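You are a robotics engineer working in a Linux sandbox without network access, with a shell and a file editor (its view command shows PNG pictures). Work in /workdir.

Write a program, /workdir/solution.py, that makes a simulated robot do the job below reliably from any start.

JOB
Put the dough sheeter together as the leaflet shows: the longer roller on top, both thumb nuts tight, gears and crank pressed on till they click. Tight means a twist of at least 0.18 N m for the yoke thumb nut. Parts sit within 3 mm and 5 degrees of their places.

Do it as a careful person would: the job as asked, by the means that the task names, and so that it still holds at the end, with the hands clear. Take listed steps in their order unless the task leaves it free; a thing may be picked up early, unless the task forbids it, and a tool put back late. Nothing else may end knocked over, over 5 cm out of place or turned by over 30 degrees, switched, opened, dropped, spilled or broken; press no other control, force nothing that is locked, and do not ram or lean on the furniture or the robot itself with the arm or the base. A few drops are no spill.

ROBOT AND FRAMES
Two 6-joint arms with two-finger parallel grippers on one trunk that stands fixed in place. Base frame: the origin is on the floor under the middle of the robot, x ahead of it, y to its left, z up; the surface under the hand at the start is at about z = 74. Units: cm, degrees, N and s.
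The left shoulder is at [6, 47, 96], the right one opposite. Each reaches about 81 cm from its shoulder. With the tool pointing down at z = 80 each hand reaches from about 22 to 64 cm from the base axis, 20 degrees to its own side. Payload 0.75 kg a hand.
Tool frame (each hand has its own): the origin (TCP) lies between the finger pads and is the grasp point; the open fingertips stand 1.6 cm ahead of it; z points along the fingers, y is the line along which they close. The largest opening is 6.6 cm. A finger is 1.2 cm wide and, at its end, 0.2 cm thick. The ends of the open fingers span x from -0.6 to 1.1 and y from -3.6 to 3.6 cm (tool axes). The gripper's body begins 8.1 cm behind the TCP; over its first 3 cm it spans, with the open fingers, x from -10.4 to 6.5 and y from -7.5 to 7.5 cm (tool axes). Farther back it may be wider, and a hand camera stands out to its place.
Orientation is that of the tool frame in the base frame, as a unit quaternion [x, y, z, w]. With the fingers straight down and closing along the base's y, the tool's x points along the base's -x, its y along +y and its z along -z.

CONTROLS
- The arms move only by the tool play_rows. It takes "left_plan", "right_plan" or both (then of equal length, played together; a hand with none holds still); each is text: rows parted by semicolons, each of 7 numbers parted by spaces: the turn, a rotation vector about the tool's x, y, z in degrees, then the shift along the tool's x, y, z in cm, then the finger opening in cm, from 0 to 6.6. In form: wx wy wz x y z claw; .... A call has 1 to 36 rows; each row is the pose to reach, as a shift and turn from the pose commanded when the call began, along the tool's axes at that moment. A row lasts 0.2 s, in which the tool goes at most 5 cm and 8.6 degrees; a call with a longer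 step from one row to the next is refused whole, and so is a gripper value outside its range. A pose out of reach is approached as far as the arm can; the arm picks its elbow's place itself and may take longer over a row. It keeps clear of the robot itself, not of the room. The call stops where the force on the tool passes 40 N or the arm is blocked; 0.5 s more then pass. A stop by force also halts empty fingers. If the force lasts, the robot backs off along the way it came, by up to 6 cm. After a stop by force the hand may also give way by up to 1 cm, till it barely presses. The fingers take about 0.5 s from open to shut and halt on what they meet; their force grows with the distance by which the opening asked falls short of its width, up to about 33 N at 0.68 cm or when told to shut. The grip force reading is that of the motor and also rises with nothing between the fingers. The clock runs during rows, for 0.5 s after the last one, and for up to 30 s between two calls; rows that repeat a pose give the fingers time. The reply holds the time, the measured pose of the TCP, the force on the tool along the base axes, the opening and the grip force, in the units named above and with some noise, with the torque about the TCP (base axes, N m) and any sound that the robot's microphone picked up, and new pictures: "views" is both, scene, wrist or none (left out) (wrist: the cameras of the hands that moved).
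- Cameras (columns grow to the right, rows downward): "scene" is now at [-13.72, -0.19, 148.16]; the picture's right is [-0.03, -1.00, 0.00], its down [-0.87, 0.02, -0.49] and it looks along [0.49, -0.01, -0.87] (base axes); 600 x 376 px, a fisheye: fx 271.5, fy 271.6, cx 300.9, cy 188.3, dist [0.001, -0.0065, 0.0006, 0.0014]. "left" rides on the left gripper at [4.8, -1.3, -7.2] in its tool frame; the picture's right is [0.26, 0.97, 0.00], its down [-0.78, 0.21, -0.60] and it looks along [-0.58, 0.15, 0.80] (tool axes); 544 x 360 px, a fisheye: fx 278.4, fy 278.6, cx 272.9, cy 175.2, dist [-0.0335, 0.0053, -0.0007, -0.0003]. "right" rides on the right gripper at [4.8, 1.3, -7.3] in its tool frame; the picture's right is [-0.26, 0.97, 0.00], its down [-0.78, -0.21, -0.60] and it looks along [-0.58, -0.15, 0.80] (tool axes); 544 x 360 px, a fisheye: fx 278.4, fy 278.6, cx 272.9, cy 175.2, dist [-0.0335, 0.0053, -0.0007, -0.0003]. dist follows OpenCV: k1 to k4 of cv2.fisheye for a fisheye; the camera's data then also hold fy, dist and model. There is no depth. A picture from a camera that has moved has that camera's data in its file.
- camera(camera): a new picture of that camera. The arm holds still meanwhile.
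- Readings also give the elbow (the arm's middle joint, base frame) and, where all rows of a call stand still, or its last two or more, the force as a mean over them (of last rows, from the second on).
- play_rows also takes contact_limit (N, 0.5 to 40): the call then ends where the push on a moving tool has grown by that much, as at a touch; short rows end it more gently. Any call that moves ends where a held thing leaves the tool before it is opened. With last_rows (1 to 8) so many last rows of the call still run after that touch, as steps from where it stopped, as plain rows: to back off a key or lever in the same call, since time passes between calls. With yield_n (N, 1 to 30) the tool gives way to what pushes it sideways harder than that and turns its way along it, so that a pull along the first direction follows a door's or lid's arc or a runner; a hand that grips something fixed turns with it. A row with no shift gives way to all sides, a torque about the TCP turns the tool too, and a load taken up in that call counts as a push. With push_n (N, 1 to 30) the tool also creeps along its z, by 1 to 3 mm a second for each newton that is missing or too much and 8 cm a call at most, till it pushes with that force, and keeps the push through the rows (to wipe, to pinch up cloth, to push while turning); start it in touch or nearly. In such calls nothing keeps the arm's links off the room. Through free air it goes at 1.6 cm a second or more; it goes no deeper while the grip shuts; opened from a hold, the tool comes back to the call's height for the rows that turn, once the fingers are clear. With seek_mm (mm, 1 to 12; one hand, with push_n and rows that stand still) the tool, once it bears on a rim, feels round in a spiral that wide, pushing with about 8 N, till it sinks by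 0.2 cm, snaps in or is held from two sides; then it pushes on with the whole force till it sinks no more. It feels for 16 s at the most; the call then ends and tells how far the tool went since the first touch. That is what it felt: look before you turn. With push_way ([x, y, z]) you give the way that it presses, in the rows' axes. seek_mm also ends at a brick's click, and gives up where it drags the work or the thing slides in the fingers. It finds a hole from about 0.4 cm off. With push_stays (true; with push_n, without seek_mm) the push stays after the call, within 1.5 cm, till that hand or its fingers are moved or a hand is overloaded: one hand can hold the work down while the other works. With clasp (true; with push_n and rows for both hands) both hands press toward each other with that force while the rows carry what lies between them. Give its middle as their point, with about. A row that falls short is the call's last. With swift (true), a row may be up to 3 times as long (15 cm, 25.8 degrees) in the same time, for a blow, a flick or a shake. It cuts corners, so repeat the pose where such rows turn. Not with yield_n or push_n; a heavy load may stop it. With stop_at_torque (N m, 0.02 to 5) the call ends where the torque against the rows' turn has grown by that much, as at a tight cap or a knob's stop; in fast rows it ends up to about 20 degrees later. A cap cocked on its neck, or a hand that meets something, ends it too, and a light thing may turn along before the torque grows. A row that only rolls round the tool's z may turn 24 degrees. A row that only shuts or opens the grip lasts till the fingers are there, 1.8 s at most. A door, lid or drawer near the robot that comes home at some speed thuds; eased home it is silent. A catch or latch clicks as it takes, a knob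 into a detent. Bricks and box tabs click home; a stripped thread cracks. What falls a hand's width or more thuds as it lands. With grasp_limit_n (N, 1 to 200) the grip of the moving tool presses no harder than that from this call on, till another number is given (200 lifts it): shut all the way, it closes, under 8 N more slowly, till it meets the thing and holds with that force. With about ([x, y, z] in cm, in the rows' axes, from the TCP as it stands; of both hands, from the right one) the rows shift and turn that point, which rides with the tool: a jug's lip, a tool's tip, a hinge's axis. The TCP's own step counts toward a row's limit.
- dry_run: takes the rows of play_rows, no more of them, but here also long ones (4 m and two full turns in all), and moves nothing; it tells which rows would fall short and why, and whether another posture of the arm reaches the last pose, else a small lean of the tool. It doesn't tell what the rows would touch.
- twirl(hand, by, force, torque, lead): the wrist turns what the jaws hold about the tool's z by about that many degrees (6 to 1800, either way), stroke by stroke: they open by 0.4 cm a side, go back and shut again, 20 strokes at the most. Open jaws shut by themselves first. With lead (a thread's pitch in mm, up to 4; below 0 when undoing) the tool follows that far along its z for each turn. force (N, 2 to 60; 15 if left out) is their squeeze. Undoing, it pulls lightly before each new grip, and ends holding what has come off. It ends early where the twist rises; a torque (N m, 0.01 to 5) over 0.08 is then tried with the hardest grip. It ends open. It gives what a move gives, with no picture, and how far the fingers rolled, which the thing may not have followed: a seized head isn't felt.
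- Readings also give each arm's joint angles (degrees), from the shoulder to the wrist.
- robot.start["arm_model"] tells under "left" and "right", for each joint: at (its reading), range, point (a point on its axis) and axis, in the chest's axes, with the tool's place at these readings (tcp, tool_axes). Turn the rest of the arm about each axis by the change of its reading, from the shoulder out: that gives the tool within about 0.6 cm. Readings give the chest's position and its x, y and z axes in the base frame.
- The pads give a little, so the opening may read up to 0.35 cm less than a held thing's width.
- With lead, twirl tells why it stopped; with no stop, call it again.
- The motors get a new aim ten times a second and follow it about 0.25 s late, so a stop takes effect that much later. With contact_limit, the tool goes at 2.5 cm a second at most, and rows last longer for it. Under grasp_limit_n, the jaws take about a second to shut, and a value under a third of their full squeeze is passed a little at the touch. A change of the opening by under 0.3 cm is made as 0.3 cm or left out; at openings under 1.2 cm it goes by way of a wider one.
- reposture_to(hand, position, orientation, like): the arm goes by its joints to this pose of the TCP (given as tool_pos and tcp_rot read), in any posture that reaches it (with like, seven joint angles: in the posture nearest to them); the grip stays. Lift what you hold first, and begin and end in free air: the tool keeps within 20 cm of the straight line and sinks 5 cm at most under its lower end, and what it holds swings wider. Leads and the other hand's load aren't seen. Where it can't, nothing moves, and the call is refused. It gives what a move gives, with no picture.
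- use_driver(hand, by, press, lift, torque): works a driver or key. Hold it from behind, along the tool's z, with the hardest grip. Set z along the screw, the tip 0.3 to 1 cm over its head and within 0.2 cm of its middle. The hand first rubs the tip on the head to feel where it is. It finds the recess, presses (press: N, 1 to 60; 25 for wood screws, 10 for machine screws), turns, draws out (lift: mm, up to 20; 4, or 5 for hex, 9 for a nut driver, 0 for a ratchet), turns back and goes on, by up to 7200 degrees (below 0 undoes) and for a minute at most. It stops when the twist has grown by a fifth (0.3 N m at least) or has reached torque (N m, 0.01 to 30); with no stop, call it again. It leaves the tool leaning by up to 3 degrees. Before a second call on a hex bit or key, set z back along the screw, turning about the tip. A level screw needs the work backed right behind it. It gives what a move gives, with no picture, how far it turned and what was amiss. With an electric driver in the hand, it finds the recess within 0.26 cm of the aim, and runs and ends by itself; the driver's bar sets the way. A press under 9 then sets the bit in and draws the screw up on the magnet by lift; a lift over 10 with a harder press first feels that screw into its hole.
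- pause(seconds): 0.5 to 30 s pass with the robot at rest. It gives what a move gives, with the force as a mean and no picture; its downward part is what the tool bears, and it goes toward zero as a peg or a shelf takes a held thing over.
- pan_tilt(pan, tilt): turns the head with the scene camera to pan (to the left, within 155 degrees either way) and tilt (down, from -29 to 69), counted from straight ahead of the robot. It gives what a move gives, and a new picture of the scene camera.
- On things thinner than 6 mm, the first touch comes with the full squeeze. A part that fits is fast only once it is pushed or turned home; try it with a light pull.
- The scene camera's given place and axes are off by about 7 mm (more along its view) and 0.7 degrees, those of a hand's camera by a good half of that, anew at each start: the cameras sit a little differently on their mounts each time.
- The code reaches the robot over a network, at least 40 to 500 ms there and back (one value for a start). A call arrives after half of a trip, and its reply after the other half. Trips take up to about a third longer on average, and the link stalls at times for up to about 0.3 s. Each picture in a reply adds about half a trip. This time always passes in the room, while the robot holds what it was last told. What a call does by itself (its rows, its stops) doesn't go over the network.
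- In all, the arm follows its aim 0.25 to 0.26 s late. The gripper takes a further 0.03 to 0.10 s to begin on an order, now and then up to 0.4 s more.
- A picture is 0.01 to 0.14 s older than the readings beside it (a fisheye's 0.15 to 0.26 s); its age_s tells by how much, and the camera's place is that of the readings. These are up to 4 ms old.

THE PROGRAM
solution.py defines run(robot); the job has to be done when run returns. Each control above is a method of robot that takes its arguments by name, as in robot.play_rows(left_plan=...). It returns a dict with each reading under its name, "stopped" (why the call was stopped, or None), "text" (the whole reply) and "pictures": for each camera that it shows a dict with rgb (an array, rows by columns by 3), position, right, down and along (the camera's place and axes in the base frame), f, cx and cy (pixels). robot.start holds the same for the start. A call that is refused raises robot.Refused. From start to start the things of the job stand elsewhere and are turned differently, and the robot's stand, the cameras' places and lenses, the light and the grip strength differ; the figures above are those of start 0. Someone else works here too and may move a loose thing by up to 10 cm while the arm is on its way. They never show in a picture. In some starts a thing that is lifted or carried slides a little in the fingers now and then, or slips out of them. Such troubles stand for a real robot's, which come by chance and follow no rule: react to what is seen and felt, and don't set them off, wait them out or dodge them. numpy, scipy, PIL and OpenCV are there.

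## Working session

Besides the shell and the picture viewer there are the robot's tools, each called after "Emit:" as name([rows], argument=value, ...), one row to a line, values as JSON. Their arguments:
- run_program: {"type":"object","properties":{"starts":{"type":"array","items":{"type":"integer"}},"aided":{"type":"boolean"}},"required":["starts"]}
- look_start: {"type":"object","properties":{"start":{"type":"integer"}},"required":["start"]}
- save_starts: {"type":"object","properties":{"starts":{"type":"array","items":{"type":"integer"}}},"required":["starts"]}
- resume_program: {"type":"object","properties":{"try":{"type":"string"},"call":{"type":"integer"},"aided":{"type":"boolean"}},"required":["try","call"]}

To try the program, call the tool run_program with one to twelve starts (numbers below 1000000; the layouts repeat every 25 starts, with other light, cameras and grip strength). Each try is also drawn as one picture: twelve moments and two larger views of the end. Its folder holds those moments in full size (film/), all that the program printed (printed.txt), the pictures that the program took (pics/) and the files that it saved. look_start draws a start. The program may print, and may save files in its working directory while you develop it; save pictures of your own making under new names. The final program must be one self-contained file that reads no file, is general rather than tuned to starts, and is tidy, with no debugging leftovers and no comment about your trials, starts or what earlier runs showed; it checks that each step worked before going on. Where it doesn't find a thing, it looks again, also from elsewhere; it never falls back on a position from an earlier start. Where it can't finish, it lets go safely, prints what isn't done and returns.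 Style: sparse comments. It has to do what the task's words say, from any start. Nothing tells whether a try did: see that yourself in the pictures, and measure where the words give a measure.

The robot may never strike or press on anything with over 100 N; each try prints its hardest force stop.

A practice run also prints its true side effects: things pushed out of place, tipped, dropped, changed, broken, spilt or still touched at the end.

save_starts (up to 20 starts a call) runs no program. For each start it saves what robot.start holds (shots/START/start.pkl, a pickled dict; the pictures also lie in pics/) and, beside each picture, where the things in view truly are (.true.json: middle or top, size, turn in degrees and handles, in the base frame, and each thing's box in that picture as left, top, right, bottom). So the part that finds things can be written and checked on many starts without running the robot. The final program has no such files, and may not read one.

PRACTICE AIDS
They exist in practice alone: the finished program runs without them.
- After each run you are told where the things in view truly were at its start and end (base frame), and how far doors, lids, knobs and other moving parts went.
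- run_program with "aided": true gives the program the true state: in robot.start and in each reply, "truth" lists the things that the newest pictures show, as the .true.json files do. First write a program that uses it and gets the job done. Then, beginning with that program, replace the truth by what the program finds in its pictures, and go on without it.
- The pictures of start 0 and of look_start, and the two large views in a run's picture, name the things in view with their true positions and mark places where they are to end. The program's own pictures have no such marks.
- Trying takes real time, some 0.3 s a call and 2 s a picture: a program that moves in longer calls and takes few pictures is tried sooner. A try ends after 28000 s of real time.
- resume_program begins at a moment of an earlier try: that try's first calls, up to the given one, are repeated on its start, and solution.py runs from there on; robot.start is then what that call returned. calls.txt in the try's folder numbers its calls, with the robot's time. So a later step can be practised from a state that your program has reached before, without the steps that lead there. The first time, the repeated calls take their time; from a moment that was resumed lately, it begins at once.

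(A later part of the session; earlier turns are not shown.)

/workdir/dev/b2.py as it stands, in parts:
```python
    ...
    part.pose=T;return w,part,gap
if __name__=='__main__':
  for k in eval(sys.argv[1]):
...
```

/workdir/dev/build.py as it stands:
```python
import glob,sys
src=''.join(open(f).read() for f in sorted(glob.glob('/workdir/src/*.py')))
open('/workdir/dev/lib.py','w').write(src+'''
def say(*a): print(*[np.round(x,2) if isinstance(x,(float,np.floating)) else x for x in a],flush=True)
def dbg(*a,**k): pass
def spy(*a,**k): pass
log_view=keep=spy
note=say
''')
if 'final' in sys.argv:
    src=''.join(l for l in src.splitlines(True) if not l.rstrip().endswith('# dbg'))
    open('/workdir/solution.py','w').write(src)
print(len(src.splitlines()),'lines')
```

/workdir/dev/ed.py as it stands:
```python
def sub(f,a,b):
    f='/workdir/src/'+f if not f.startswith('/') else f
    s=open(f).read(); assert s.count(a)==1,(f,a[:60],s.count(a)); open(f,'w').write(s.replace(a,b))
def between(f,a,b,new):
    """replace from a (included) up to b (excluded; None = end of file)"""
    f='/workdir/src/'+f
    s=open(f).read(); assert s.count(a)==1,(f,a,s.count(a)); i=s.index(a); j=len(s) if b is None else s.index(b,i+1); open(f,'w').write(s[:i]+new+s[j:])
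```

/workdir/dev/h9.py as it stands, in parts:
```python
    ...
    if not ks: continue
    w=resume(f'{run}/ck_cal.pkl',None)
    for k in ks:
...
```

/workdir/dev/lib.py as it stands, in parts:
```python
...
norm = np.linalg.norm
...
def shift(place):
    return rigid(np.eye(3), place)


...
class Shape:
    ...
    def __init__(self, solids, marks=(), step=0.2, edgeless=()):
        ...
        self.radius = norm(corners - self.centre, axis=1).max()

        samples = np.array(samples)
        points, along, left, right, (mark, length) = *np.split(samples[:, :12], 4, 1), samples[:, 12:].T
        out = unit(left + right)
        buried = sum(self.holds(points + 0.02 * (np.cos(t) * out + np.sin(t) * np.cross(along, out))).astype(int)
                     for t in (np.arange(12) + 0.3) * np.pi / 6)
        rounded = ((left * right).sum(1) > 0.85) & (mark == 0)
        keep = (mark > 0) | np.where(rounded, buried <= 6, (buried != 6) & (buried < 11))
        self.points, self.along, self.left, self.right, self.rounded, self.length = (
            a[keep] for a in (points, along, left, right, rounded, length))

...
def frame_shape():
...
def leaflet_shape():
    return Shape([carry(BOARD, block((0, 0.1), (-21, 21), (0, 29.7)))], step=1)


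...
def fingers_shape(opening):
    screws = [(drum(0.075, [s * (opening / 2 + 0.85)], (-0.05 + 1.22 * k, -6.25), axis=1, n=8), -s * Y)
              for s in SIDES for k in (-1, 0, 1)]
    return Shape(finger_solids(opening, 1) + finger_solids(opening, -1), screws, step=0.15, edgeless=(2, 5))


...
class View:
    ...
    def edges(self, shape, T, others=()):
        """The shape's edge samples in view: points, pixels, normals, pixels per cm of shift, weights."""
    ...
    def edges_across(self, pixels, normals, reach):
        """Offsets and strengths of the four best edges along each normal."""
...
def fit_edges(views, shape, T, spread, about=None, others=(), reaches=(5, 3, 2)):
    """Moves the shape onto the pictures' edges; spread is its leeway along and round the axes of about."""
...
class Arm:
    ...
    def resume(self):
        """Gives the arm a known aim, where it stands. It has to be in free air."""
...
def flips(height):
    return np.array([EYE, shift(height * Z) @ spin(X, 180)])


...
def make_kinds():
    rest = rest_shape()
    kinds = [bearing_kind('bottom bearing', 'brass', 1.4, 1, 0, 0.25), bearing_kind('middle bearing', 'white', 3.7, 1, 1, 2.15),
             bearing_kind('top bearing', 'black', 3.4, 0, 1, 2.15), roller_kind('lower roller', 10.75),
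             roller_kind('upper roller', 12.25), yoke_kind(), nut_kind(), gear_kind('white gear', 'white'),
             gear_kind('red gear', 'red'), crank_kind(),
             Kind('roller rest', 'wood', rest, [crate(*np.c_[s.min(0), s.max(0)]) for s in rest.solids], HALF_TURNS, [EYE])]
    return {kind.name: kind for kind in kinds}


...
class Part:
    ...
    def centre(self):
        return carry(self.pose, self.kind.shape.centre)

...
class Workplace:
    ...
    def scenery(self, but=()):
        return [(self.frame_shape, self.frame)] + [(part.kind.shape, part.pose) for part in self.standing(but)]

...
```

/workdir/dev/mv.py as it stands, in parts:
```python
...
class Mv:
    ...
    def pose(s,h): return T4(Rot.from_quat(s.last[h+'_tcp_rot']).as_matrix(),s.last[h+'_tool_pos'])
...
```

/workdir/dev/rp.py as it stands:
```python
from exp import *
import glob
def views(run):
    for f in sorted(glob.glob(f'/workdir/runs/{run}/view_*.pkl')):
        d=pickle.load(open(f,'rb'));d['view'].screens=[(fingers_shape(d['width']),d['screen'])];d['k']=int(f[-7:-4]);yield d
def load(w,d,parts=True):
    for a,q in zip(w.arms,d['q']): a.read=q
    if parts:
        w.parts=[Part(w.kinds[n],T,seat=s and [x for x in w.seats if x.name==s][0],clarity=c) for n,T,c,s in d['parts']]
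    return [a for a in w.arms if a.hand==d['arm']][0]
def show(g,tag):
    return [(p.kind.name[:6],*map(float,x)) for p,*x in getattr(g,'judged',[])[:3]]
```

```bash
cd /workdir/dev; cat ../src/80_handle.py ../src/85_job.py
```

```text
# ---------------------------------------------------------------- taking, laying down, putting in

class Handling(Survey):
    def widest(self, part, stance):
        """The widest opening, up to a generous one, with which the hand gets to the part."""
        obstacles, way, width = self.obstacles(but=[part]), glide(stance.clear, stance.tool, 1.0), float(stance.grip.widths)
        spares = [s for s in (2.4, 1.8, 1.2) if width + s <= OPEN]
        return width + next((s for s in spares if obstacles.hand_gap(hand_body(round(width + s, 1)), way, 0.3).min() > 0.12), SPARE)

    def hover(self, part, stance):
        """Looks at a part from where its taking begins. Returns part and stance as they now are, if they still serve."""
        arm = stance.arm
        self.go(arm, arm.chain.joints(stance.clear), self.widest(part, stance))
        found = self.observe(arm.look(), arm, part)
        say('  hover', found and untwist(inverse(shift(part.centre)) @ found.pose @ inverse(part.pose) @ shift(part.centre)), found and found.clarity, len(self.parts))  # dbg
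        if found is None or norm(found.centre - part.centre) > 0.8:
            return None
        poses = found.pose @ found.kind.turns
        pose = poses[norm(poses - stance.pose, axis=(1, 2)).argmin()]
        fresh = Planner(self, found).stance(arm, Site(pose[None], np.zeros(1)), stance.grip)
        if fresh.pose is None or norm((fresh.clear - stance.clear)[:3, 3]) > 2:
            return None
        return found, fresh

    def reach_round(self, part, stance):
        """Brings the open fingers round a part. The stance counts as a mishap until the caller takes that back."""
        arm = stance.arm
        arm.way_out = stance.clear
        self.mishaps.append(stance.tool)
        arm.slide(stance.tool, pace=1.2, contact_limit=20)
        arm.settle(stance.tool, [0.15, 0.15, 0.1, 2, 2, 2], tries=3)
        say('  at part', err(arm, stance.tool), 'open', arm.opening)  # dbg
        if norm(carry(arm.tool, TIP) - carry(stance.tool, TIP)) > 0.5:
            raise Setback(f'the fingers did not get round the {part.kind.name}')

    def take(self, part, stance):
        arm, opening = stance.arm, self.widest(part, stance)
        if abs(opening - arm.opening) > 0.1:
            arm.grip(opening)
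        self.reach_round(part, stance)
        if stance.grip.costs >= MAKESHIFT:
            arm.grip(0, force=6)
        arm.grip(0)
        say('  width', arm.width, 'of', stance.grip.widths, 'z', arm.tool[:3, 2], arm.reading('wrist_force'))  # dbg
        if arm.width < 0.15 or abs(arm.width + 0.1 - stance.grip.widths) > (0.45 if stance.grip.costs < MAKESHIFT else 1.3):
            arm.grip(opening)
            raise Setback(f'the {part.kind.name} is not gripped as meant')
        self.mishaps.pop()
        part.seat, part.clicked = None, False
        centring = shift(-carry(inverse(arm.tool) @ stance.tool, TIP)[1] * Y)
        part.grasp, self.held[arm], arm.load = centring @ inverse(arm.tool) @ part.pose, part, part.kind.weight
        if stance.grip.widths - arm.width > 0.55:
            part.grasp = part.kind.squeezed(part.grasp, arm.width)
        if shoulder_torque(arm.chain.joints(np.array([stance.tool, stance.clear])), arm.load).max() > LIFT_LIMIT:
            self.heave(arm)
        else:
            arm.back_out(pace=1.5)
        self.check_hold(arm, arm.look())

    def heave(self, arm):
        """Lifts a load that lies too far out for the shoulder: the elbow raises it and the wrist draws it in."""
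        obstacles, body = self.obstacles(), self.body(arm)
        bent = arm.q - min(11, arm.q[2] - 21) * np.eye(6)[2]
        raised = arm.chain.joints(shift((arm.chain.links(bent)[3] - arm.chain.links(arm.q)[3])[:3, 3]) @ arm.tool)
        q = raised + self.rng.uniform([0, 0, -4, -30, 0, -30], [0, 0, 25, 30, 75, 30], (600, 6))
        q = q[slack(q) > 2]
        costs = np.maximum(shoulder_torque(q, arm.load), LIFT_LIMIT - 0.4) + 0.002 * norm(q - raised, axis=1)
        path = next((way for way in (joint_line(raised, end) for end in q[costs.argsort()])
                     if obstacles.gap(arm.chain, body, way[::-1], 1.3).min() > 1.2), [raised])
        say('  heave', arm.q, raised, path[-1], shoulder_torque(np.array([arm.q, path[-1]]), arm.load))  # dbg
        arm.follow(np.vstack([joint_line(arm.q, raised), path]), pace=1.5, rest=2)
        arm.way_out = None

    def check_hold(self, arm, view):
        """Whether the held part still sits in the fingers as it did; its grasp is brought up to date."""
        part, tips = self.held[arm], arm.tool @ shift(TIP)
        shape, expected, others = part.kind.shape, arm.tool @ part.grasp, self.scenery()
        log_view(self, view, arm, None, 'hold')  # dbg
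        if arm.width < 0.15:
            raise Setback(f'the {part.kind.name} is not in the fingers')
        firm = fit_edges([view], shape, expected, [0.05, 0.03, 0.02, 0.3, 0.3, 0.6], tips, others, (4, 3, 2))
        moves = tips @ twist(lattice(np.arange(-0.8, 0.81, 0.1), [0], np.arange(-0.3, 1.01, 0.1), [0], np.arange(-42, 43, 6), [0])) @ inverse(tips)
        fits = []
        for guess in tips @ spin(Y, np.array([0, 60, -60, 120, -120, 180])) @ inverse(tips) @ expected:
            fits += [fit_edges([view], shape, T, [0.15, 0.04, 0.15, 1, 5, 1], tips, others, (4, 3, 2))
                     for T in [guess] + rank_moves(view, shape, guess, moves, others)]
            loose = max(fits, key=lambda fit: fit.quality)
            if max(firm.quality, loose.quality) > 0.45:
                break
        slid = loose.quality > 1.2 * firm.quality
        for _ in range(3 * slid):
            loose = max(loose, fit_edges([view], shape, loose.pose, [0.3, 0.04, 0.3, 2, 5, 2], tips, others, (7, 4, 3, 2)),
                        key=lambda fit: fit.quality)
        say('  hold', 'SLID' if slid else '', untwist(inverse(tips) @ firm.pose @ inverse(expected) @ tips), 'q', firm.quality, '| loose', untwist(inverse(tips) @ loose.pose @ inverse(expected) @ tips), loose.quality)  # dbg
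        part.pose, part.steady = (loose.pose, loose.quality > 0.52) if slid else (firm.pose, firm.quality > 0.35)
        part.grasp = inverse(arm.tool) @ part.pose
        dbg('hold', view, [(shape, part.pose)], carry(tips, np.zeros(3)), 120)  # dbg
        return part.steady and not slid

    def let_go(self, arm, opening):
        part = self.held.pop(arm)
        part.pose, arm.load = arm.tool @ part.grasp, 0.0
        arm.grip(opening)

    def lay(self, stance):
        arm = stance.arm
        part = self.held[arm]
        self.move(arm, arm.chain.joints(stance.clear))
        arm.way_out = stance.clear
        arm.slide(shift(0.4 * Z) @ stance.tool, pace=1.2)
        arm.slide(shift(-0.15 * Z) @ stance.tool, pace=0.3)
        say('  laid', stance.pose[:3, 3], err(arm, stance.tool), arm.reading('wrist_force'))  # dbg
        self.let_go(arm, self.widest(part, stance) + 0.1)
        part.pose = shift((TABLE - part.kind.lowest(stance.pose)) * Z) @ stance.pose
        arm.back_out()
        self.observe(arm.look(), arm, part)

    def lay_aside(self):
        for arm, part in list(self.held.items()):
            self.lay(Planner(self, part).aside(arm))

    def give_up(self, arm):
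        """Opens the hand. A part that was entering its seat is looked for there first, any other on the table."""
        part = self.held[arm]
        self.let_go(arm, arm.width + 0.6)
        if part.seat:
            part.pose = part.home
        else:
            self.forget(part)

    def recover(self):
        """After a setback: backs out into free air. A hand that stays caught lets go."""
        for arm in self.arms:
            for attempt in range(4):
                if arm in self.held and (arm.width < 0.15 or attempt == 2):
                    self.give_up(arm)
                if arm.way_out is None:
                    break
                try:
                    arm.back_out()
                except Setback:
                    arm.resume()
            arm.way_out = None
        for part in self.held.values():
            if part.seat:
                part.withdraw()

    def frame_near(self, view, seat):
        """The frame's pose as this picture has it, which makes up for what the calibration leaves."""
        about = self.frame @ shift(seat.short_by(seat.catches[0].distance)[:3, 3])
        others = [(part.kind.shape, part.pose) for part in self.parts if part.seat or part in self.held.values()]
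        fit = fit_edges([view], self.frame_shape, self.frame, [0.1, 0.1, 0.03, 0.15, 0.15, 0.2], about, others, (4, 3, 2))
        say('  frame', untwist(inverse(about) @ fit.pose @ inverse(self.frame) @ about), 'q', fit.quality, fit.support)  # dbg
        return fit.pose if fit.quality > 0.45 else self.frame


class Approach:
    """A held part on its way into a seat. Distances count back from the seat, twists are in the frame's axes."""

    def __init__(self, arm, part, stance, frame, nominal):
        self.arm, self.part, self.seat, self.frame = arm, part, stance.site.seat, frame
        planned, centre = inverse(nominal) @ stance.pose, part.kind.shape.centre
        self.short = (carry(self.seat.pose, centre) - carry(planned, centre)) @ self.seat.way
        self.home = shift(self.short * self.seat.way) @ planned
        self.origin = self.seat.pose[:3, 3]

    def tool(self, distance, sway=np.zeros(6)):
        return (self.frame @ shift(self.origin - distance * self.seat.way) @ twist(sway) @ shift(-self.origin)
                @ self.home @ inverse(self.part.grasp))

    @property
    def offset(self):
        """How the part stands off its seat, as a twist."""
        return untwist(shift(-self.origin) @ inverse(self.frame) @ self.arm.tool @ self.part.grasp @ inverse(self.home) @ shift(self.origin))

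    @property
    def left(self):
        return -self.offset[:3] @ self.seat.way

    def line_up(self, catch):
        along, before = np.abs(self.seat.way), self.tool(catch.distance + 0.4, catch.lean + np.zeros(6))
        self.arm.slide(before, pace=1.2)
        self.arm.settle(before, np.r_[0.08 + 0.17 * along, 1 - 0.2 * along], self.frame[:3, :3],
                        carry(self.part.grasp @ inverse(self.home), self.origin), tries=3)
        say('  lined up', self.offset)  # dbg

    def snags(self, catch):
        say('  feel', catch.distance, 'left', self.left, self.offset, self.arm.reading('wrist_force'))  # dbg
        return self.left > catch.distance - catch.sink

    def feel_past(self, catch):
        """Presses on. A part that snags is swayed, then drawn back and offered anew a little to one side.

        On a shaft's end it may skid sideways; it then starts farther back, so that the skid takes it over the shaft.
        """
        turn = np.radians(np.arange(0, 361, 30))
        circle, skid = np.c_[np.cos(turn), np.sin(turn), np.sin(2 * turn)] @ catch.sways, np.zeros(6)
        for aside in [np.zeros(6), *0.17 * circle[[6, 0, 3, 9]]]:
            lean = catch.lean + aside - skid
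            if aside.any() or self.left > catch.distance + 0.8:
                self.arm.slide(self.tool(catch.distance + 0.3, lean), pace=0.8, rest=int(aside.any()))
            self.arm.slide(self.tool(catch.distance - catch.press, lean), pace=0.35)
            drift = (self.offset - lean)[:3] * (self.seat.way == 0)
            lean[:3] -= np.clip(drift, -0.3, 0.3)
            for radius in (0.1, 0.18, 0.26)[:2 if aside.any() else 3]:
                if norm(drift) < 0.55 and self.snags(catch):
                    self.arm.follow(self.arm.chain.joints(self.tool(catch.distance - catch.press, lean + radius * circle)), pace=0.14)
            if not self.snags(catch):
                return
            if norm(drift) > 1 and not self.seat.snaps:
                break
            skid[:3] = 0.2 * unit(drift + 1e-9) * (self.seat.snaps and norm(drift) > 0.55)
        raise Setback(f'the {self.seat.name} does not go in')

    def lower(self):
        """Takes the part down to its seat, or to where it is dropped from."""
        goal = self.short if self.short > 0.1 else -0.25
        for more in (0, 0.4):
            self.arm.slide(self.tool(goal - more), pace=0.7, contact_limit=25)
            if self.left < self.short + 0.35:
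                return
        raise Setback(f'the {self.seat.name} does not go down')

    def press_home(self):
        """Pushes straight and ever harder until the part snaps on."""
        arm, way, trim = self.arm, self.frame[:3, :3] @ self.seat.way, np.zeros(3)
        arm.sounds.clear()
        arm.slide(self.tool(0.05), pace=0.5)
        for force in (9, 16, 21, 25, 29, 33, 37):
            if arm.heard('snap', 'click'):
                break
            felt = arm.push(force * way + trim, carry(self.frame, self.origin))
            say('  press', force, felt, self.offset, arm.sounds)  # dbg
            trim += np.clip(0.5 * (force * way - felt), -2, 2)
        arm.play([arm.slack_aim()])
        self.part.clicked = arm.heard('snap', 'click')
        if not self.part.clicked:
            raise Setback(f'the {self.seat.name} did not click')


def err(arm, goal, pt=TIP): return np.r_[carry(arm.tool, pt) - carry(goal, pt), untwist(arm.tool @ inverse(goal))[3:]]  # dbg


# ---------------------------------------------------------------- the job

class Assembly(Checking):
    def pick_up(self, seat):
        """Ends with a part for the seat in a hand."""
        for _ in range(8):
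            self.look_for(self.kinds.values(), min(self.patience, 6))
            self.patience = 6 * self.complete()
            if not any(part.certain for part in self.loose(seat.kind)):
                self.look_for([seat.kind], 15)
            plans = [(Planner(self, part).fetch(seat), part) for part in self.loose(seat.kind) if part.certain]
            if not plans:
                self.doubt = self.top.astype(float)
                raise Setback(f'no {seat.kind.name} was found')
            plans.sort(key=lambda plan: plan[0][0])
            # A yoke that lies awkwardly goes first, while the other can still serve as a rake.
            (cost, first, _), part = plans[-1 if seat.kind.name == 'yoke' and plans[-1][0][0] > 2 * RELAY_COST else 0]
            if part.kind.colour != 'steel' and min(cost, 80) > AWKWARD + 10 * self.raked.count(seat):
                self.raked.append(seat)
                if self.rake_out(part):
                    continue
            if first is None:
                raise Setback(f'the {seat.kind.name} cannot be reached')
            say(seat.name, 'cost', cost, first.arm.hand, 'direct' if _.site.seat else 'relay', part.centre, 't', self.robot.t, 'call', self.robot.n)  # dbg
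            ready = self.hover(part, first)
            if ready:
                return self.take(*ready)
            if not any(norm(other.centre - part.centre) > 0.8 for other in self.loose(seat.kind)):
                self.mishaps.append(first.tool)
        raise Setback(f'no {seat.kind.name} could be taken up')

    def bring(self, seat):
        """Ends with a part for the seat in a hand, just before the seat."""
        if any(part.kind is not seat.kind for part in self.held.values()):
            self.lay_aside()
        for _ in range(8):
            if not self.held:
                self.pick_up(seat)
            (arm, part), = self.held.items()
            stance = Planner(self, part).onward(arm, seat)
            if not stance.site.seat:
                self.lay(stance)
                continue
            self.move(arm, arm.chain.joints(stance.clear), rest=2)
            view = arm.look()
            if self.check_hold(arm, view):
                return Approach(arm, part, stance, self.frame_near(view, seat), self.frame)
        raise Setback(f'the {seat.name} could not be brought to the frame')

    def put_in(self, approach):
        arm, part, seat = approach.arm, approach.part, approach.seat
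        say('  short', approach.short, 'z', arm.tool[:3, 2], arm.hand)  # dbg
        part.seat, part.home = seat, shift(seat.thread * Z) @ self.frame @ approach.home
        arm.way_out = approach.tool(seat.depth + 2)
        self.mishaps.append(approach.tool(approach.short))
        approach.line_up(seat.catches[0])
        for catch in seat.catches:
            approach.feel_past(catch)
        if seat.snaps:
            approach.press_home()
        elif not seat.thread:
            approach.lower()
        say('  down', approach.left, approach.offset, arm.reading('wrist_force'))  # dbg
        self.mishaps.pop()
        self.let_go(arm, arm.width + 0.6)
        part.pose = part.home
        if abs(arm.tool[:3, 1] @ self.frame[:3, :3] @ seat.way) > 0.15:
            arm.way_out = arm.way_out @ shift(-2.5 * Z)
            arm.slide(arm.tool @ shift(-2.5 * Z))
        arm.back_out()
        if not self.seated(part, None if len(seat.shorts) > 1 else arm):
            raise Setback(f'the {seat.name} is not down in its seat')

    def tighten(self, nut):
        home = self.frame @ nut.seat.pose
        turning = Turning(*best_stroke(self, nut, home))
        arm, above = turning.arm, shift(3 * Z) @ turning.tools[0]
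        say('tighten', arm.hand, above[:3, 2], turning.angles[-1])  # dbg
        self.go(arm, arm.chain.joints(above), NUT_OPENING)
        pose = self.read_seat(arm.look(), arm, nut)
        height, twists = self.shortfall(nut.seat, nut.pose if pose is None else pose), [0, 0]
        arm.way_out = above
        for _ in range(int(8 + 12 * 360 / turning.angles[-1])):
            turned, resisted = turning.run_down(height)
            height -= PITCH * turned / 360
            nut.pose = shift(max(height, 0) * Z) @ home
            if height < (0.3 if resisted else -0.25):
                twists = sorted(twists + turning.twist_home())
            if twists[-2] > TIGHT or twists[-1] > 1.25 * TIGHT or height < -0.45:
                break
        arm.back_out()
        most = twists[-1]
        if most > TIGHT:
            nut.pose = home
        down, name = self.seated(nut, arm, thread=0), nut.seat.name
        if down and most < 0.15:
            nut.pose = home @ flips(1.2)[1]
            self.take_back(nut)
            raise Setback(f'the {name} spins freely and has to be turned over')
        if not (down and most > TIGHT):
            raise Setback(f'the {name} is not tight on its yoke')

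    def hang_crank(self):
        """Wide open fingers close gently on the crank's handle, a little nearer to plumb than it stands, till it hangs."""
        crank = self.occupant(self.seats[-1])
        plumb, aim = self.frame @ crank.seat.pose @ spin(Z, -90), None
        grips = Grips(np.vstack([grip_poses([6, 0, 4], s * Y, -Z, TILTS, 0) for s in SIDES]), OPEN - SPARE, 0)
        for _ in range(8):
            arm = self.view_seat(crank, X)
            pose = self.read_seat(arm.look(), arm, crank)
            if pose is None:
                continue
            swing = untwist(inverse(plumb) @ pose)[5]
            crank.pose = plumb @ spin(Z, swing)
            note('  swing', swing)  # dbg
            if abs(swing) < 3.8:
                return
            aim = np.clip(0 if aim is None else aim - swing, swing - 15, swing + 15)
            planner, site = Planner(self, crank), Site(plumb[None] @ spin(Z, aim), np.zeros(1))
            stance = min((planner.stance(arm, site, grip) for arm in self.arms for grip in grips), key=lambda stance: stance.cost)
            if stance.arm is None:
                break
            self.go(stance.arm, stance.arm.chain.joints(stance.clear), OPEN)
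            self.reach_round(crank, stance)
            stance.arm.grip(0, force=5)
            say('  handle', stance.arm.width, err(stance.arm, stance.tool))  # dbg
            stance.arm.grip(OPEN)
            self.mishaps.pop()
            stance.arm.back_out()
        raise Setback('the crank does not hang straight down')

    def fit(self, seat):
        if seat.name == 'red gear':
            mate = self.occupant(self.seats[self.seats.index(seat) - 1])
            phase = untwist(inverse(self.frame @ mate.seat.pose) @ mate.pose)[5]
            seat.turns = spin(Z, 18 - phase) @ turns_about(Z, 36)
        part = self.occupant(seat)
        if part and not self.seated(part):
            self.take_back(part)
        if not self.occupant(seat):
            self.put_in(self.bring(seat))
        if seat.thread:
            self.tighten(self.occupant(seat))

    def persist(self, step, *arguments, tries=7):
        """Repeats a step until it has worked. A picture or plan that cannot be worked out counts as a setback too."""
        for left in reversed(range(tries)):
            try:
                self.recover()
                return step(*arguments)
            except (Setback, self.robot.Refused, ValueError, LookupError, cv2.error) as setback:
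                note('SETBACK', *[a.name for a in arguments], str(setback).split(';')[0][-70:], 'call', self.robot.n)  # dbg
                isinstance(setback, Setback) or note('ODD', __import__('traceback').format_exc()[-600:])  # dbg
                if not left:
                    raise Setback(str(setback)) from None

    def assemble(self):
        if self.calibration is None:
            self.persist(self.set_up, tries=3)
        for seat in self.seats:
            if seat not in self.done:
                keep(self, f's{self.seats.index(seat)}')  # dbg
                if seat.name == 'left yoke':
                    with contextlib.suppress(Setback):
                        self.persist(self.gather, tries=3)
                self.persist(self.fit, seat)
                self.done.append(seat)
        self.persist(self.hang_crank, tries=2)

    def clear_hands(self):
        """Lays down what a hand still holds, and draws both arms back."""
        self.lay_aside()
        for arm in self.arms:
            self.park(arm)


def run(robot):
    job = Assembly(robot)
    try:
        job.assemble()
        print('The dough sheeter is put together.')
    except Setback as setback:
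        undone = ', '.join(seat.name for seat in job.seats if seat not in job.done) or 'turning the crank down'
        print(f'Stopped, since {setback}. Not done: {undone}.')
    try:
        job.persist(job.clear_hands, tries=4)
    except Setback as setback:
        print(f'The hands are not clear: {setback}.')
```

```bash
cd /workdir/dev; cat > g1.py <<'E'
from rp import *
import sys
lib.say=lambda *a:None;lib.log_view=lambda *a:None;lib.spy=lambda *a:None
def distinct(view,shape,T,U,others):
    out=[]
    E=[view.edges(shape,P,others) for P in (T,U)]
    for (pts,px,nm,_,wt),(_,opx,*_) in (E,E[::-1]):
        if not len(px) or not len(opx): out.append((0,0));continue
        own=norm(px[:,None]-opx[None],axis=2).min(1)>3
        if not own.any(): out.append((0,0));continue
        off,st=view.edges_across(px[own],nm[own],2)
        tot=(st*np.exp(-.5*(off/1.0)**2)).sum(1)
        out.append(((wt[own]*tot/(tot+.25)).sum(),wt[own].sum()))
    return out
if __name__=='__main__':
    rows=[]
    runs=sorted(r.split('/')[-2] for r in glob.glob('/workdir/runs/0[56]*/ck_cal.pkl'))
    for run in runs[int(sys.argv[1])::2]:
        try: w=resume(f'{run}/ck_cal.pkl',None)
        except Exception as e: continue
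        for d in views(run):
            if d['tag']!='table' or d['target'] is None or d['parts'][d['target']][0] not in('top bearing','bottom bearing'): continue
            arm=load(w,d);t=w.parts[d['target']];v=d['view']
            others=w.scenery([t])
            sh=t.kind.shape;h=2*sh.centre[2]
            fit=fit_edges([v],sh,t.pose,[.3,.3,.01,.15,.15,6],shift(t.centre),others)
            fl=fit_edges([v],sh,fit.pose@flips(h)[1],[.3,.3,.01,.15,.15,6],shift(t.centre),others)
            a,b=distinct(v,sh,fit.pose,fit.pose@flips(h)[1],others)
            rows.append((run,d['k'],t.kind.name,round(t.pose[2,2],1),fit.quality,fl.quality,*a,*b))
    pickle.dump(rows,open(f'../tmp/g1_{sys.argv[1]}.pkl','wb'))
E
(python g1.py 0 & python g1.py 1; wait); python - <<'E'
import pickle,numpy as np
R=pickle.load(open('../tmp/g1_0.pkl','rb'))+pickle.load(open('../tmp/g1_1.pkl','rb'))
print(len(R))
for n in('top bearing','bottom bearing'):
  for up in (1,0,-1):
    r=[x for x in R if x[2]==n and abs(x[3]-up)<.3 and x[4]>.5]
    if not r: continue
    A=np.array([x[4:] for x in r])
    print(n,up,len(r),'dq',np.percentile(A[:,0]-A[:,1],[0,5,50,95]).round(2),'own',np.percentile(A[:,2]/(A[:,3]+1),[0,5,50,95]).round(2),'n',np.median(A[:,3]).round(),'other',np.percentile(A[:,4]/(A[:,5]+1),[5,50,95,100]).round(2),np.median(A[:,5]).round())
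for x in R:
    if x[4]>.5 and x[6]/(x[7]+1)-x[8]/(x[9]+1)<0.05: print(x[:4],np.round(x[4:],2))
E
```

```text
441
top bearing 1 195 dq [0.02 0.07 0.29 0.39] own [0.  0.  0.  0.6] n 0.0 other [0.05 0.15 0.51 0.65] 125.0
top bearing 0 8 dq [-0.14 -0.08  0.06  0.26] own [0.   0.   0.44 0.71] n 10.0 other [0.01 0.12 0.35 0.37] 18.0
bottom bearing 1 184 dq [-0.1  -0.06 -0.01  0.05] own [0.35 0.48 0.66 0.75] n 116.0 other [0.   0.   0.14 0.37] 0.0
bottom bearing 0 30 dq [-0.1  -0.08 -0.05  0.06] own [0.18 0.25 0.4  0.69] n 53.0 other [0.   0.25 0.47 0.62] 10.0
('051_start125', 62, 'top bearing', np.float64(1.0)) [  0.72   0.4    0.     0.    24.22 126.  ]
('051_start125', 69, 'top bearing', np.float64(1.0)) [  0.72   0.48   0.     0.    44.43 126.  ]
('051_start125', 75, 'top bearing', np.float64(0.0)) [0.74 0.69 0.   0.   0.   0.  ]
('051_start127', 56, 'top bearing', np.float64(1.0)) [  0.71   0.46   0.     0.    31.97 125.  ]
('051_start127', 60, 'top bearing', np.float64(1.0)) [  0.67   0.32   0.     0.     6.64 125.  ]
('051_start129', 67, 'top bearing', np.float64(1.0)) [  0.72   0.41   0.     0.    16.75 125.  ]
('051_start131', 57, 'top bearing', np.float64(1.0)) [  0.72   0.4    0.     0.    11.43 126.  ]
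('051_start131', 61, 'top bearing', np.float64(1.0)) [  0.73   0.34   0.     0.    17.8  126.  ]
('051_start133', 57, 'top bearing', np.float64(1.0)) [  0.67   0.35   0.     0.    17.77 126.  ]
('051_start133', 63, 'top bearing', np.float64(1.0)) [ 0.71  0.48  0.    0.    7.85 86.  ]
('051_start133', 64, 'top bearing', np.float64(1.0)) [  0.7    0.44   0.     0.    19.29 106.  ]
('051_start135', 57, 'top bearing', np.float64(1.0)) [  0.66   0.38   0.     0.    19.89 125.  ]
('053_start137', 44, 'top bearing', np.float64(1.0)) [  0.71   0.34   0.     0.    17.28 125.  ]
('053_start137', 48, 'top bearing', np.float64(1.0)) [  0.72   0.44   0.     0.    34.12 125.  ]
('053_start137', 50, 'top bearing', np.float64(1.0)) [  0.72   0.4    0.     0.    31.02 125.  ]
('053_start137', 51, 'top bearing', np.float64(1.0)) [  0.72   0.43   0.     0.    27.63 128.  ]
('053_start139', 50, 'top bearing', np.float64(1.0)) [ 0.69  0.43  0.    0.    7.86 86.  ]
('053_start139', 54, 'top bearing', np.float64(1.0)) [  0.64   0.27   0.     0.     0.79 125.  ]
('053_start141', 50, 'top bearing', np.float64(1.0)) [  0.67   0.35   0.     0.    16.42 125.  ]
('053_start141', 55, 'top bearing', np.float64(1.0)) [  0.71   0.32   0.     0.    11.99 131.  ]
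('053_start143', 73, 'top bearing', np.float64(1.0)) [  0.7    0.47   0.     0.    36.19 126.  ]
('053_start143', 75, 'top bearing', np.float64(1.0)) [  0.7    0.4    0.     0.    22.29 130.  ]
('053_start143', 76, 'top bearing', np.float64(1.0)) [  0.71   0.45   0.     0.    28.46 126.  ]
('053_start145', 59, 'top bearing', np.float64(1.0)) [  0.72   0.33   0.     0.     8.98 126.  ]
('053_start145', 63, 'top bearing', np.float64(1.0)) [ 0.7   0.55  0.    0.    6.8  46.  ]
('053_start147', 64, 'top bearing', np.float64(1.0)) [  0.69   0.39   0.     0.    17.55 126.  ]
('053_start147', 68, 'top bearing', np.float64(1.0)) [  0.7    0.39   0.     0.    17.49 116.  ]
('054_start148', 68, 'top bearing', np.float64(1.0)) [ 0.66  0.54  0.    0.    3.35 37.  ]
('054_start148', 89, 'top bearing', np.float64(-0.0)) [  0.68   0.35   0.     0.    13.94 126.  ]
('054_start148', 92, 'top bearing', np.float64(1.0)) [  0.7    0.39   0.     0.    14.61 126.  ]
('054_start150', 57, 'top bearing', np.float64(1.0)) [  0.74   0.39   0.     0.    20.22 126.  ]
('054_start150', 64, 'top bearing', np.float64(1.0)) [  0.71   0.46   0.     0.    33.27 125.  ]
('054_start152', 57, 'top bearing', np.float64(1.0)) [  0.72   0.36   0.     0.    10.72 129.  ]
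('054_start155', 59, 'top bearing', np.float64(1.0)) [  0.66   0.34   0.     0.     3.98 116.  ]
('054_start155', 64, 'top bearing', np.float64(1.0)) [ 0.7   0.52  0.    0.    7.86 66.  ]
('054_start157', 45, 'top bearing', np.float64(1.0)) [  0.72   0.37   0.     0.     9.47 125.  ]
('054_start157', 49, 'top bearing', np.float64(1.0)) [  0.69   0.42   0.     0.    29.64 125.  ]
('054_start159', 54, 'top bearing', np.float64(1.0)) [  0.7    0.38   0.     0.    20.55 125.  ]
('054_start159', 58, 'top bearing', np.float64(1.0)) [  0.7    0.4    0.     0.    25.22 125.  ]
('054_start159', 60, 'top bearing', np.float64(1.0)) [  0.7    0.38   0.     0.    19.38 125.  ]
('054_start159', 61, 'top bearing', np.float64(1.0)) [  0.67   0.39   0.     0.    20.42 125.  ]
('058_start161', 80, 'top bearing', np.float64(1.0)) [  0.73   0.32   0.     0.     3.71 126.  ]
('058_start163', 56, 'top bearing', np.float64(1.0)) [  0.72   0.35   0.     0.    11.37 125.  ]
('058_start163', 63, 'top bearing', np.float64(1.0)) [  0.69   0.37   0.     0.    19.44 126.  ]
('058_start165', 68, 'top bearing', np.float64(1.0)) [  0.69   0.42   0.     0.    30.57 125.  ]
('058_start165', 72, 'top bearing', np.float64(1.0)) [  0.69   0.45   0.     0.    30.1  118.  ]
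('058_start167', 38, 'bottom bearing', np.float64(-0.0)) [ 0.54  0.64  2.41 11.86  5.48  7.8 ]
('058_start167', 40, 'bottom bearing', np.float64(-0.0)) [  0.59   0.57   3.37   9.    60.69 124.26]
('058_start167', 42, 'bottom bearing', np.float64(0.0)) [  0.65   0.56   2.95   8.    57.13 131.49]
('058_start167', 43, 'bottom bearing', np.float64(0.0)) [  0.62   0.57   3.51   9.    57.25 123.36]
('058_start167', 45, 'bottom bearing', np.float64(0.0)) [  0.62   0.55   1.59   8.    54.59 124.08]
('058_start167', 78, 'top bearing', np.float64(1.0)) [ 0.64  0.49  0.    0.   23.97 86.  ]
('058_start167', 82, 'top bearing', np.float64(1.0)) [  0.69   0.39   0.     0.    13.41 116.  ]
('058_start167', 84, 'top bearing', np.float64(1.0)) [  0.68   0.41   0.     0.    18.08 116.  ]
('058_start167', 85, 'top bearing', np.float64(1.0)) [  0.67   0.45   0.     0.    36.9  126.  ]
('058_start169', 86, 'top bearing', np.float64(1.0)) [  0.72   0.42   0.     0.    21.66 125.  ]
('058_start169', 88, 'top bearing', np.float64(1.0)) [  0.69   0.41   0.     0.    27.91 125.  ]
('058_start169', 89, 'top bearing', np.float64(1.0)) [  0.7    0.39   0.     0.    23.6  125.  ]
('058_start171', 55, 'top bearing', np.float64(1.0)) [  0.7    0.39   0.     0.    14.06 126.  ]
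('058_start171', 59, 'top bearing', np.float64(1.0)) [  0.74   0.34   0.     0.     9.73 126.  ]
('058_start171', 61, 'top bearing', np.float64(1.0)) [  0.71   0.3    0.     0.    10.92 126.  ]
('058_start171', 62, 'top bearing', np.float64(1.0)) [  0.67   0.4    0.     0.    15.62 116.  ]
('063_start185', 68, 'top bearing', np.float64(1.0)) [ 0.71  0.44  0.    0.   16.43 96.  ]
('063_start185', 73, 'top bearing', np.float64(1.0)) [  0.67   0.36   0.     0.    18.71 125.  ]
('063_start187', 66, 'top bearing', np.float64(1.0)) [  0.73   0.37   0.     0.    15.76 126.  ]
('063_start187', 70, 'top bearing', np.float64(1.0)) [  0.73   0.37   0.     0.    18.4  126.  ]
('063_start187', 72, 'top bearing', np.float64(1.0)) [  0.73   0.34   0.     0.    10.47 126.  ]
('063_start189', 55, 'top bearing', np.float64(1.0)) [ 0.71  0.5   0.    0.   14.34 86.  ]
('063_start189', 59, 'top bearing', np.float64(1.0)) [  0.66   0.35   0.     0.     7.2  116.  ]
('063_start191', 61, 'top bearing', np.float64(1.0)) [  0.7    0.39   0.     0.    16.47 125.  ]
('063_start191', 65, 'top bearing', np.float64(1.0)) [  0.69   0.36   0.     0.    11.45 127.  ]
('063_start193', 74, 'top bearing', np.float64(1.0)) [ 0.67  0.55  0.    0.    3.06 37.  ]
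('063_start193', 84, 'top bearing', np.float64(0.0)) [  0.62   0.49   2.43   8.    43.64 138.  ]
('063_start193', 86, 'top bearing', np.float64(1.0)) [  0.64   0.59   2.12   7.    68.61 135.  ]
('063_start193', 87, 'top bearing', np.float64(1.0)) [  0.67   0.61   0.19   1.    71.39 126.  ]
('063_start193', 90, 'top bearing', np.float64(1.0)) [  0.64   0.58   0.34   1.    66.8  126.  ]
('063_start193', 91, 'top bearing', np.float64(1.0)) [  0.69   0.58   0.     0.    62.21 125.  ]
('063_start193', 94, 'top bearing', np.float64(1.0)) [  0.68   0.62   0.     0.    72.32 125.  ]
('063_start193', 95, 'top bearing', np.float64(1.0)) [ 0.7   0.68  0.22  0.96 43.38 66.  ]
('063_start193', 98, 'top bearing', np.float64(1.0)) [ 0.68  0.65  0.    0.   39.33 66.  ]
('063_start193', 99, 'top bearing', np.float64(1.0)) [  0.7    0.65   0.     0.    74.12 125.  ]
('063_start193', 102, 'top bearing', np.float64(1.0)) [  0.63   0.57   0.     0.    59.95 125.  ]
('063_start193', 103, 'top bearing', np.float64(1.0)) [  0.67   0.59   0.     0.    61.94 116.  ]
('063_start193', 107, 'top bearing', np.float64(1.0)) [ 0.7   0.67  0.    0.   62.37 96.  ]
('063_start193', 108, 'top bearing', np.float64(1.0)) [  0.68   0.6    0.     0.    61.08 116.  ]
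('063_start193', 111, 'top bearing', np.float64(1.0)) [  0.65   0.59   0.     0.    62.68 116.  ]
('063_start195', 65, 'top bearing', np.float64(1.0)) [  0.72   0.4    0.     0.    21.24 125.  ]
('063_start195', 69, 'top bearing', np.float64(1.0)) [ 0.71  0.57  0.    0.    6.11 47.  ]
('051_start126', 55, 'top bearing', np.float64(1.0)) [  0.69   0.41   0.     0.    20.   125.  ]
('051_start126', 62, 'top bearing', np.float64(1.0)) [  0.68   0.47   0.     0.    44.22 125.  ]
('051_start128', 64, 'top bearing', np.float64(1.0)) [  0.73   0.32   0.     0.    13.61 125.  ]
('051_start128', 68, 'top bearing', np.float64(1.0)) [  0.71   0.39   0.     0.    23.19 125.  ]
('051_start128', 70, 'top bearing', np.float64(1.0)) [  0.7    0.36   0.     0.    11.19 125.  ]
('051_start128', 71, 'top bearing', np.float64(1.0)) [  0.73   0.29   0.     0.     2.25 126.  ]
('051_start130', 50, 'top bearing', np.float64(1.0)) [  0.66   0.41   0.     0.    22.55 116.  ]
('051_start130', 54, 'top bearing', np.float64(1.0)) [  0.7    0.42   0.     0.    23.44 125.  ]
('051_start130', 56, 'top bearing', np.float64(1.0)) [  0.69   0.48   0.     0.    41.48 125.  ]
('051_start130', 57, 'top bearing', np.float64(1.0)) [  0.7    0.42   0.     0.    24.47 125.  ]
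('051_start132', 57, 'top bearing', np.float64(1.0)) [  0.71   0.4    0.     0.    16.91 126.  ]
('051_start134', 86, 'top bearing', np.float64(1.0)) [  0.71   0.42   0.     0.    23.41 125.  ]
('051_start134', 93, 'top bearing', np.float64(1.0)) [  0.7    0.46   0.     0.    36.36 125.  ]
('051_start136', 73, 'top bearing', np.float64(1.0)) [  0.64   0.4    0.     0.    23.89 101.  ]
('053_start138', 57, 'top bearing', np.float64(1.0)) [  0.66   0.36   0.     0.    17.86 103.  ]
('053_start138', 61, 'top bearing', np.float64(1.0)) [  0.7    0.42   0.     0.    10.5  106.  ]
('053_start140', 58, 'top bearing', np.float64(1.0)) [  0.71   0.38   0.     0.    12.96 126.  ]
('053_start140', 62, 'top bearing', np.float64(1.0)) [  0.72   0.41   0.     0.    10.7  116.  ]
('053_start142', 73, 'top bearing', np.float64(1.0)) [  0.66   0.44   0.     0.    27.01 116.  ]
('053_start142', 75, 'top bearing', np.float64(1.0)) [  0.69   0.42   0.     0.    19.07 116.  ]
('053_start144', 83, 'top bearing', np.float64(1.0)) [  0.7    0.46   0.     0.    32.56 126.  ]
('053_start144', 85, 'top bearing', np.float64(1.0)) [  0.7    0.49   0.     0.    42.05 126.  ]
('053_start144', 86, 'top bearing', np.float64(1.0)) [  0.69   0.42   0.     0.    24.79 126.  ]
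('053_start146', 63, 'top bearing', np.float64(1.0)) [  0.69   0.37   0.     0.    13.24 125.  ]
('053_start146', 67, 'top bearing', np.float64(1.0)) [  0.72   0.28   0.     0.     6.06 125.  ]
('053_start146', 69, 'top bearing', np.float64(1.0)) [  0.7    0.27   0.     0.     4.61 125.  ]
('053_start146', 70, 'top bearing', np.float64(1.0)) [  0.71   0.38   0.     0.    11.72 125.  ]
('053_start154', 56, 'top bearing', np.float64(1.0)) [  0.7    0.37   0.     0.     6.75 116.  ]
('053_start154', 95, 'top bearing', np.float64(1.0)) [ 0.7   0.54  0.    0.    3.54 28.  ]
('053_start154', 97, 'top bearing', np.float64(1.0)) [ 0.7   0.56  0.    0.    4.14 37.  ]
('053_start154', 98, 'top bearing', np.float64(1.0)) [  0.69   0.41   0.     0.    34.81 125.  ]
('054_start149', 58, 'top bearing', np.float64(1.0)) [  0.71   0.39   0.     0.    21.57 126.  ]
('054_start149', 62, 'top bearing', np.float64(1.0)) [  0.65   0.37   0.     0.    22.86 114.  ]
('054_start151', 53, 'top bearing', np.float64(1.0)) [  0.7    0.39   0.     0.     9.07 116.  ]
('054_start151', 60, 'top bearing', np.float64(1.0)) [  0.72   0.44   0.     0.    37.09 130.  ]
('054_start153', 69, 'top bearing', np.float64(1.0)) [  0.67   0.31   0.     0.     2.62 107.  ]
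('054_start153', 73, 'top bearing', np.float64(1.0)) [  0.71   0.35   0.     0.    10.63 125.  ]
('054_start153', 75, 'top bearing', np.float64(1.0)) [  0.69   0.34   0.     0.    10.72 125.  ]
('054_start153', 76, 'top bearing', np.float64(1.0)) [  0.72   0.3    0.     0.     9.15 126.  ]
('054_start156', 52, 'top bearing', np.float64(1.0)) [  0.66   0.42   0.     0.    24.51 116.  ]
('054_start156', 56, 'top bearing', np.float64(1.0)) [  0.71   0.36   0.     0.    16.15 126.  ]
('054_start158', 54, 'top bearing', np.float64(1.0)) [  0.7    0.41   0.     0.    30.15 126.  ]
('054_start158', 61, 'top bearing', np.float64(1.0)) [  0.69   0.38   0.     0.    29.34 129.  ]
('054_start160', 58, 'top bearing', np.float64(1.0)) [  0.63   0.38   0.     0.    24.52 125.  ]
('058_start162', 47, 'top bearing', np.float64(1.0)) [  0.72   0.33   0.     0.    17.38 126.  ]
('058_start162', 51, 'top bearing', np.float64(1.0)) [  0.73   0.43   0.     0.    31.91 126.  ]
('058_start162', 53, 'top bearing', np.float64(1.0)) [  0.71   0.39   0.     0.    22.18 126.  ]
('058_start162', 54, 'top bearing', np.float64(1.0)) [  0.69   0.43   0.     0.    26.99 125.  ]
('058_start164', 63, 'top bearing', np.float64(1.0)) [  0.62   0.32   0.     0.     3.14 116.  ]
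('058_start166', 61, 'top bearing', np.float64(1.0)) [  0.69   0.34   0.     0.     3.59 125.  ]
('058_start166', 65, 'top bearing', np.float64(1.0)) [  0.7    0.38   0.     0.     9.69 125.  ]
('058_start168', 65, 'top bearing', np.float64(1.0)) [  0.71   0.43   0.     0.    19.83 125.  ]
('058_start170', 61, 'top bearing', np.float64(1.0)) [  0.69   0.39   0.     0.    33.35 125.  ]
('058_start170', 65, 'top bearing', np.float64(1.0)) [ 0.67  0.55  0.    0.   10.68 46.  ]
('058_start179', 59, 'top bearing', np.float64(1.0)) [  0.7   0.4   0.    0.   15.  116. ]
('058_start179', 98, 'top bearing', np.float64(1.0)) [ 0.66  0.54  0.    0.    5.37 28.  ]
('063_start186', 57, 'top bearing', np.float64(1.0)) [  0.7    0.39   0.     0.    19.81 126.  ]
('063_start186', 64, 'top bearing', np.float64(1.0)) [  0.73   0.35   0.     0.    11.78 126.  ]
('063_start188', 57, 'top bearing', np.float64(1.0)) [  0.7    0.34   0.     0.    20.12 125.  ]
('063_start190', 54, 'top bearing', np.float64(1.0)) [  0.72   0.41   0.     0.    18.62 126.  ]
('063_start190', 58, 'top bearing', np.float64(1.0)) [  0.73   0.43   0.     0.    15.45 116.  ]
('063_start192', 58, 'top bearing', np.float64(1.0)) [  0.7    0.4    0.     0.     8.12 106.  ]
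('063_start192', 62, 'top bearing', np.float64(1.0)) [  0.69   0.45   0.     0.    28.01 116.  ]
('063_start192', 64, 'top bearing', np.float64(1.0)) [  0.67   0.37   0.     0.    18.09 116.  ]
('063_start192', 65, 'top bearing', np.float64(1.0)) [  0.72   0.38   0.     0.     9.66 126.  ]
('063_start194', 97, 'top bearing', np.float64(1.0)) [  0.69   0.46   0.     0.    35.94 125.  ]
('063_start196', 60, 'top bearing', np.float64(1.0)) [  0.69   0.37   0.     0.    11.38 125.  ]
```

```bash
cd /workdir/dev; cp lib.py /tmp/lib_before.py; python - <<'E'
from lib import *
K=make_kinds();print({k:len(v.shape.points) for k,v in K.items()},len(frame_shape().points),len(fingers_shape(3.0).points),len(leaflet_shape().points))
E
cat > /tmp/e.py <<'E'
from ed import *
sub('20_shapes.py',"(buried != 6) & (buried < 11))","((buried < 6) | (buried > 7)) & (buried < 11))")
E
PYTHONPATH=. python /tmp/e.py; python build.py; python - <<'E'
from lib import *
K=make_kinds();print({k:len(v.shape.points) for k,v in K.items()},len(frame_shape().points),len(fingers_shape(3.0).points),len(leaflet_shape().points))
E
cp ../tmp/g1_0.pkl ../tmp/g1o_0.pkl;cp ../tmp/g1_1.pkl ../tmp/g1o_1.pkl
(python g1.py 0 & python g1.py 1; wait); cat > g2.py <<'E'
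import pickle,numpy as np
R=pickle.load(open('../tmp/g1_0.pkl','rb'))+pickle.load(open('../tmp/g1_1.pkl','rb'))
print(len(R))
bad=lambda x:x[0]=='063_start193' and x[1]>83
for n in('top bearing','bottom bearing'):
  for up in (1,0,-1):
    r=[x for x in R if x[2]==n and abs(x[3]-up)<.3 and x[4]>.5 and not bad(x)]
    if not r: continue
    A=np.array([x[4:] for x in r])
    print(n,up,len(r),'q',np.percentile(A[:,0],[0,5,50,95]).round(2),'dq',np.percentile(A[:,0]-A[:,1],[0,5,50,95]).round(2),'own',np.percentile(A[:,2]/(A[:,3]+1),[0,5,50,95]).round(2),'n',np.median(A[:,3]).round(),'other',np.percentile(A[:,4]/(A[:,5]+1),[5,50,95,100]).round(2),np.median(A[:,5]).round())
k=0
for x in R:
    s=x[6]-.4*x[7]-(x[8]-.4*x[9])
    if x[4]>.5 and (s<2 or bad(x)) and k<45: k+=1;print(*x[:4],np.round(x[4:],2),round(s,1))
E
python g2.py
```

```text
{'bottom bearing': 371, 'middle bearing': 646, 'top bearing': 491, 'lower roller': 1840, 'upper roller': 1936, 'yoke': 292, 'thumb nut': 272, 'white gear': 694, 'red gear': 694, 'crank': 1140, 'roller rest': 664} 1886 1048 292
3062 lines
{'bottom bearing': 272, 'middle bearing': 448, 'top bearing': 392, 'lower roller': 1840, 'upper roller': 1936, 'yoke': 292, 'thumb nut': 272, 'white gear': 694, 'red gear': 694, 'crank': 1140, 'roller rest': 664} 1886 1046 292
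441
top bearing 1 182 q [0.59 0.64 0.7  0.73] dq [0.09 0.11 0.16 0.22] own [0.  0.  0.  0.7] n 0.0 other [0.05 0.14 0.28 0.4 ] 36.0
top bearing 0 8 q [0.65 0.66 0.73 0.74] dq [0.   0.02 0.06 0.13] own [0.   0.   0.62 0.73] n 10.0 other [0.02 0.14 0.26 0.29] 13.0
bottom bearing 1 184 q [0.61 0.64 0.69 0.72] dq [-0.04 -0.01  0.03  0.1 ] own [0.48 0.64 0.76 0.78] n 36.0 other [0.   0.   0.15 0.38] 0.0
bottom bearing 0 33 q [0.56 0.59 0.67 0.71] dq [-0.14 -0.08  0.07  0.11] own [0.19 0.21 0.71 0.77] n 26.0 other [0.   0.27 0.71 0.72] 13.0
051_start125 75 top bearing 0.0 [0.74 0.69 0.   0.   0.   0.  ] 0.0
053_start137 48 top bearing 1.0 [ 0.72  0.6   0.    0.   14.66 36.  ] -0.3
058_start161 52 bottom bearing 0.0 [0.67 0.66 1.34 3.96 0.11 4.  ] 1.2
058_start165 42 bottom bearing 0.0 [ 0.57  0.71  7.81 37.    0.74  1.  ] -7.3
058_start167 38 bottom bearing -0.0 [0.56 0.64 0.92 3.86 4.14 5.8 ] -2.4
058_start167 40 bottom bearing -0.0 [ 0.6   0.68  3.9  12.   35.01 47.57] -16.9
058_start167 42 bottom bearing 0.0 [ 0.65  0.7   4.05 12.   35.03 48.48] -16.4
058_start167 43 bottom bearing 0.0 [ 0.62  0.69  3.67 13.   34.17 47.32] -16.8
058_start167 45 bottom bearing 0.0 [ 0.62  0.69  2.67 12.   33.93 47.51] -17.1
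063_start193 84 top bearing 0.0 [ 0.62  0.67  2.48 12.   30.36 49.  ] -13.1
063_start193 86 top bearing 1.0 [ 0.64  0.72  2.12 11.   38.17 49.  ] -20.9
063_start193 87 top bearing 1.0 [ 0.67  0.67  0.19  1.   26.55 37.  ] -12.0
063_start193 90 top bearing 1.0 [ 0.64  0.67  0.34  1.   29.18 37.  ] -14.4
063_start193 91 top bearing 1.0 [ 0.69  0.69  0.    0.   28.12 36.  ] -13.7
063_start193 94 top bearing 1.0 [ 0.68  0.69  0.    0.   28.28 36.  ] -13.9
063_start193 95 top bearing 1.0 [ 0.7   0.7   0.22  0.96 25.16 36.  ] -10.9
063_start193 98 top bearing 1.0 [ 0.68  0.68  0.    0.   25.81 36.  ] -11.4
063_start193 99 top bearing 1.0 [ 0.7   0.73  0.    0.   28.6  36.  ] -14.2
063_start193 102 top bearing 1.0 [ 0.63  0.66  0.    0.   28.43 36.  ] -14.0
063_start193 103 top bearing 1.0 [ 0.67  0.69  0.    0.   28.54 36.  ] -14.1
063_start193 107 top bearing 1.0 [ 0.7   0.69  0.    0.   28.12 36.  ] -13.7
063_start193 108 top bearing 1.0 [ 0.68  0.68  0.    0.   27.03 36.  ] -12.6
063_start193 111 top bearing 1.0 [ 0.65  0.68  0.    0.   28.53 36.  ] -14.1
051_start126 62 top bearing 1.0 [ 0.68  0.57  0.    0.   13.25 36.  ] 1.2
051_start130 56 top bearing 1.0 [ 0.69  0.59  0.    0.   12.93 36.  ] 1.5
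053_start144 85 top bearing 1.0 [ 0.7   0.61  0.    0.   14.12 36.  ] 0.3
```

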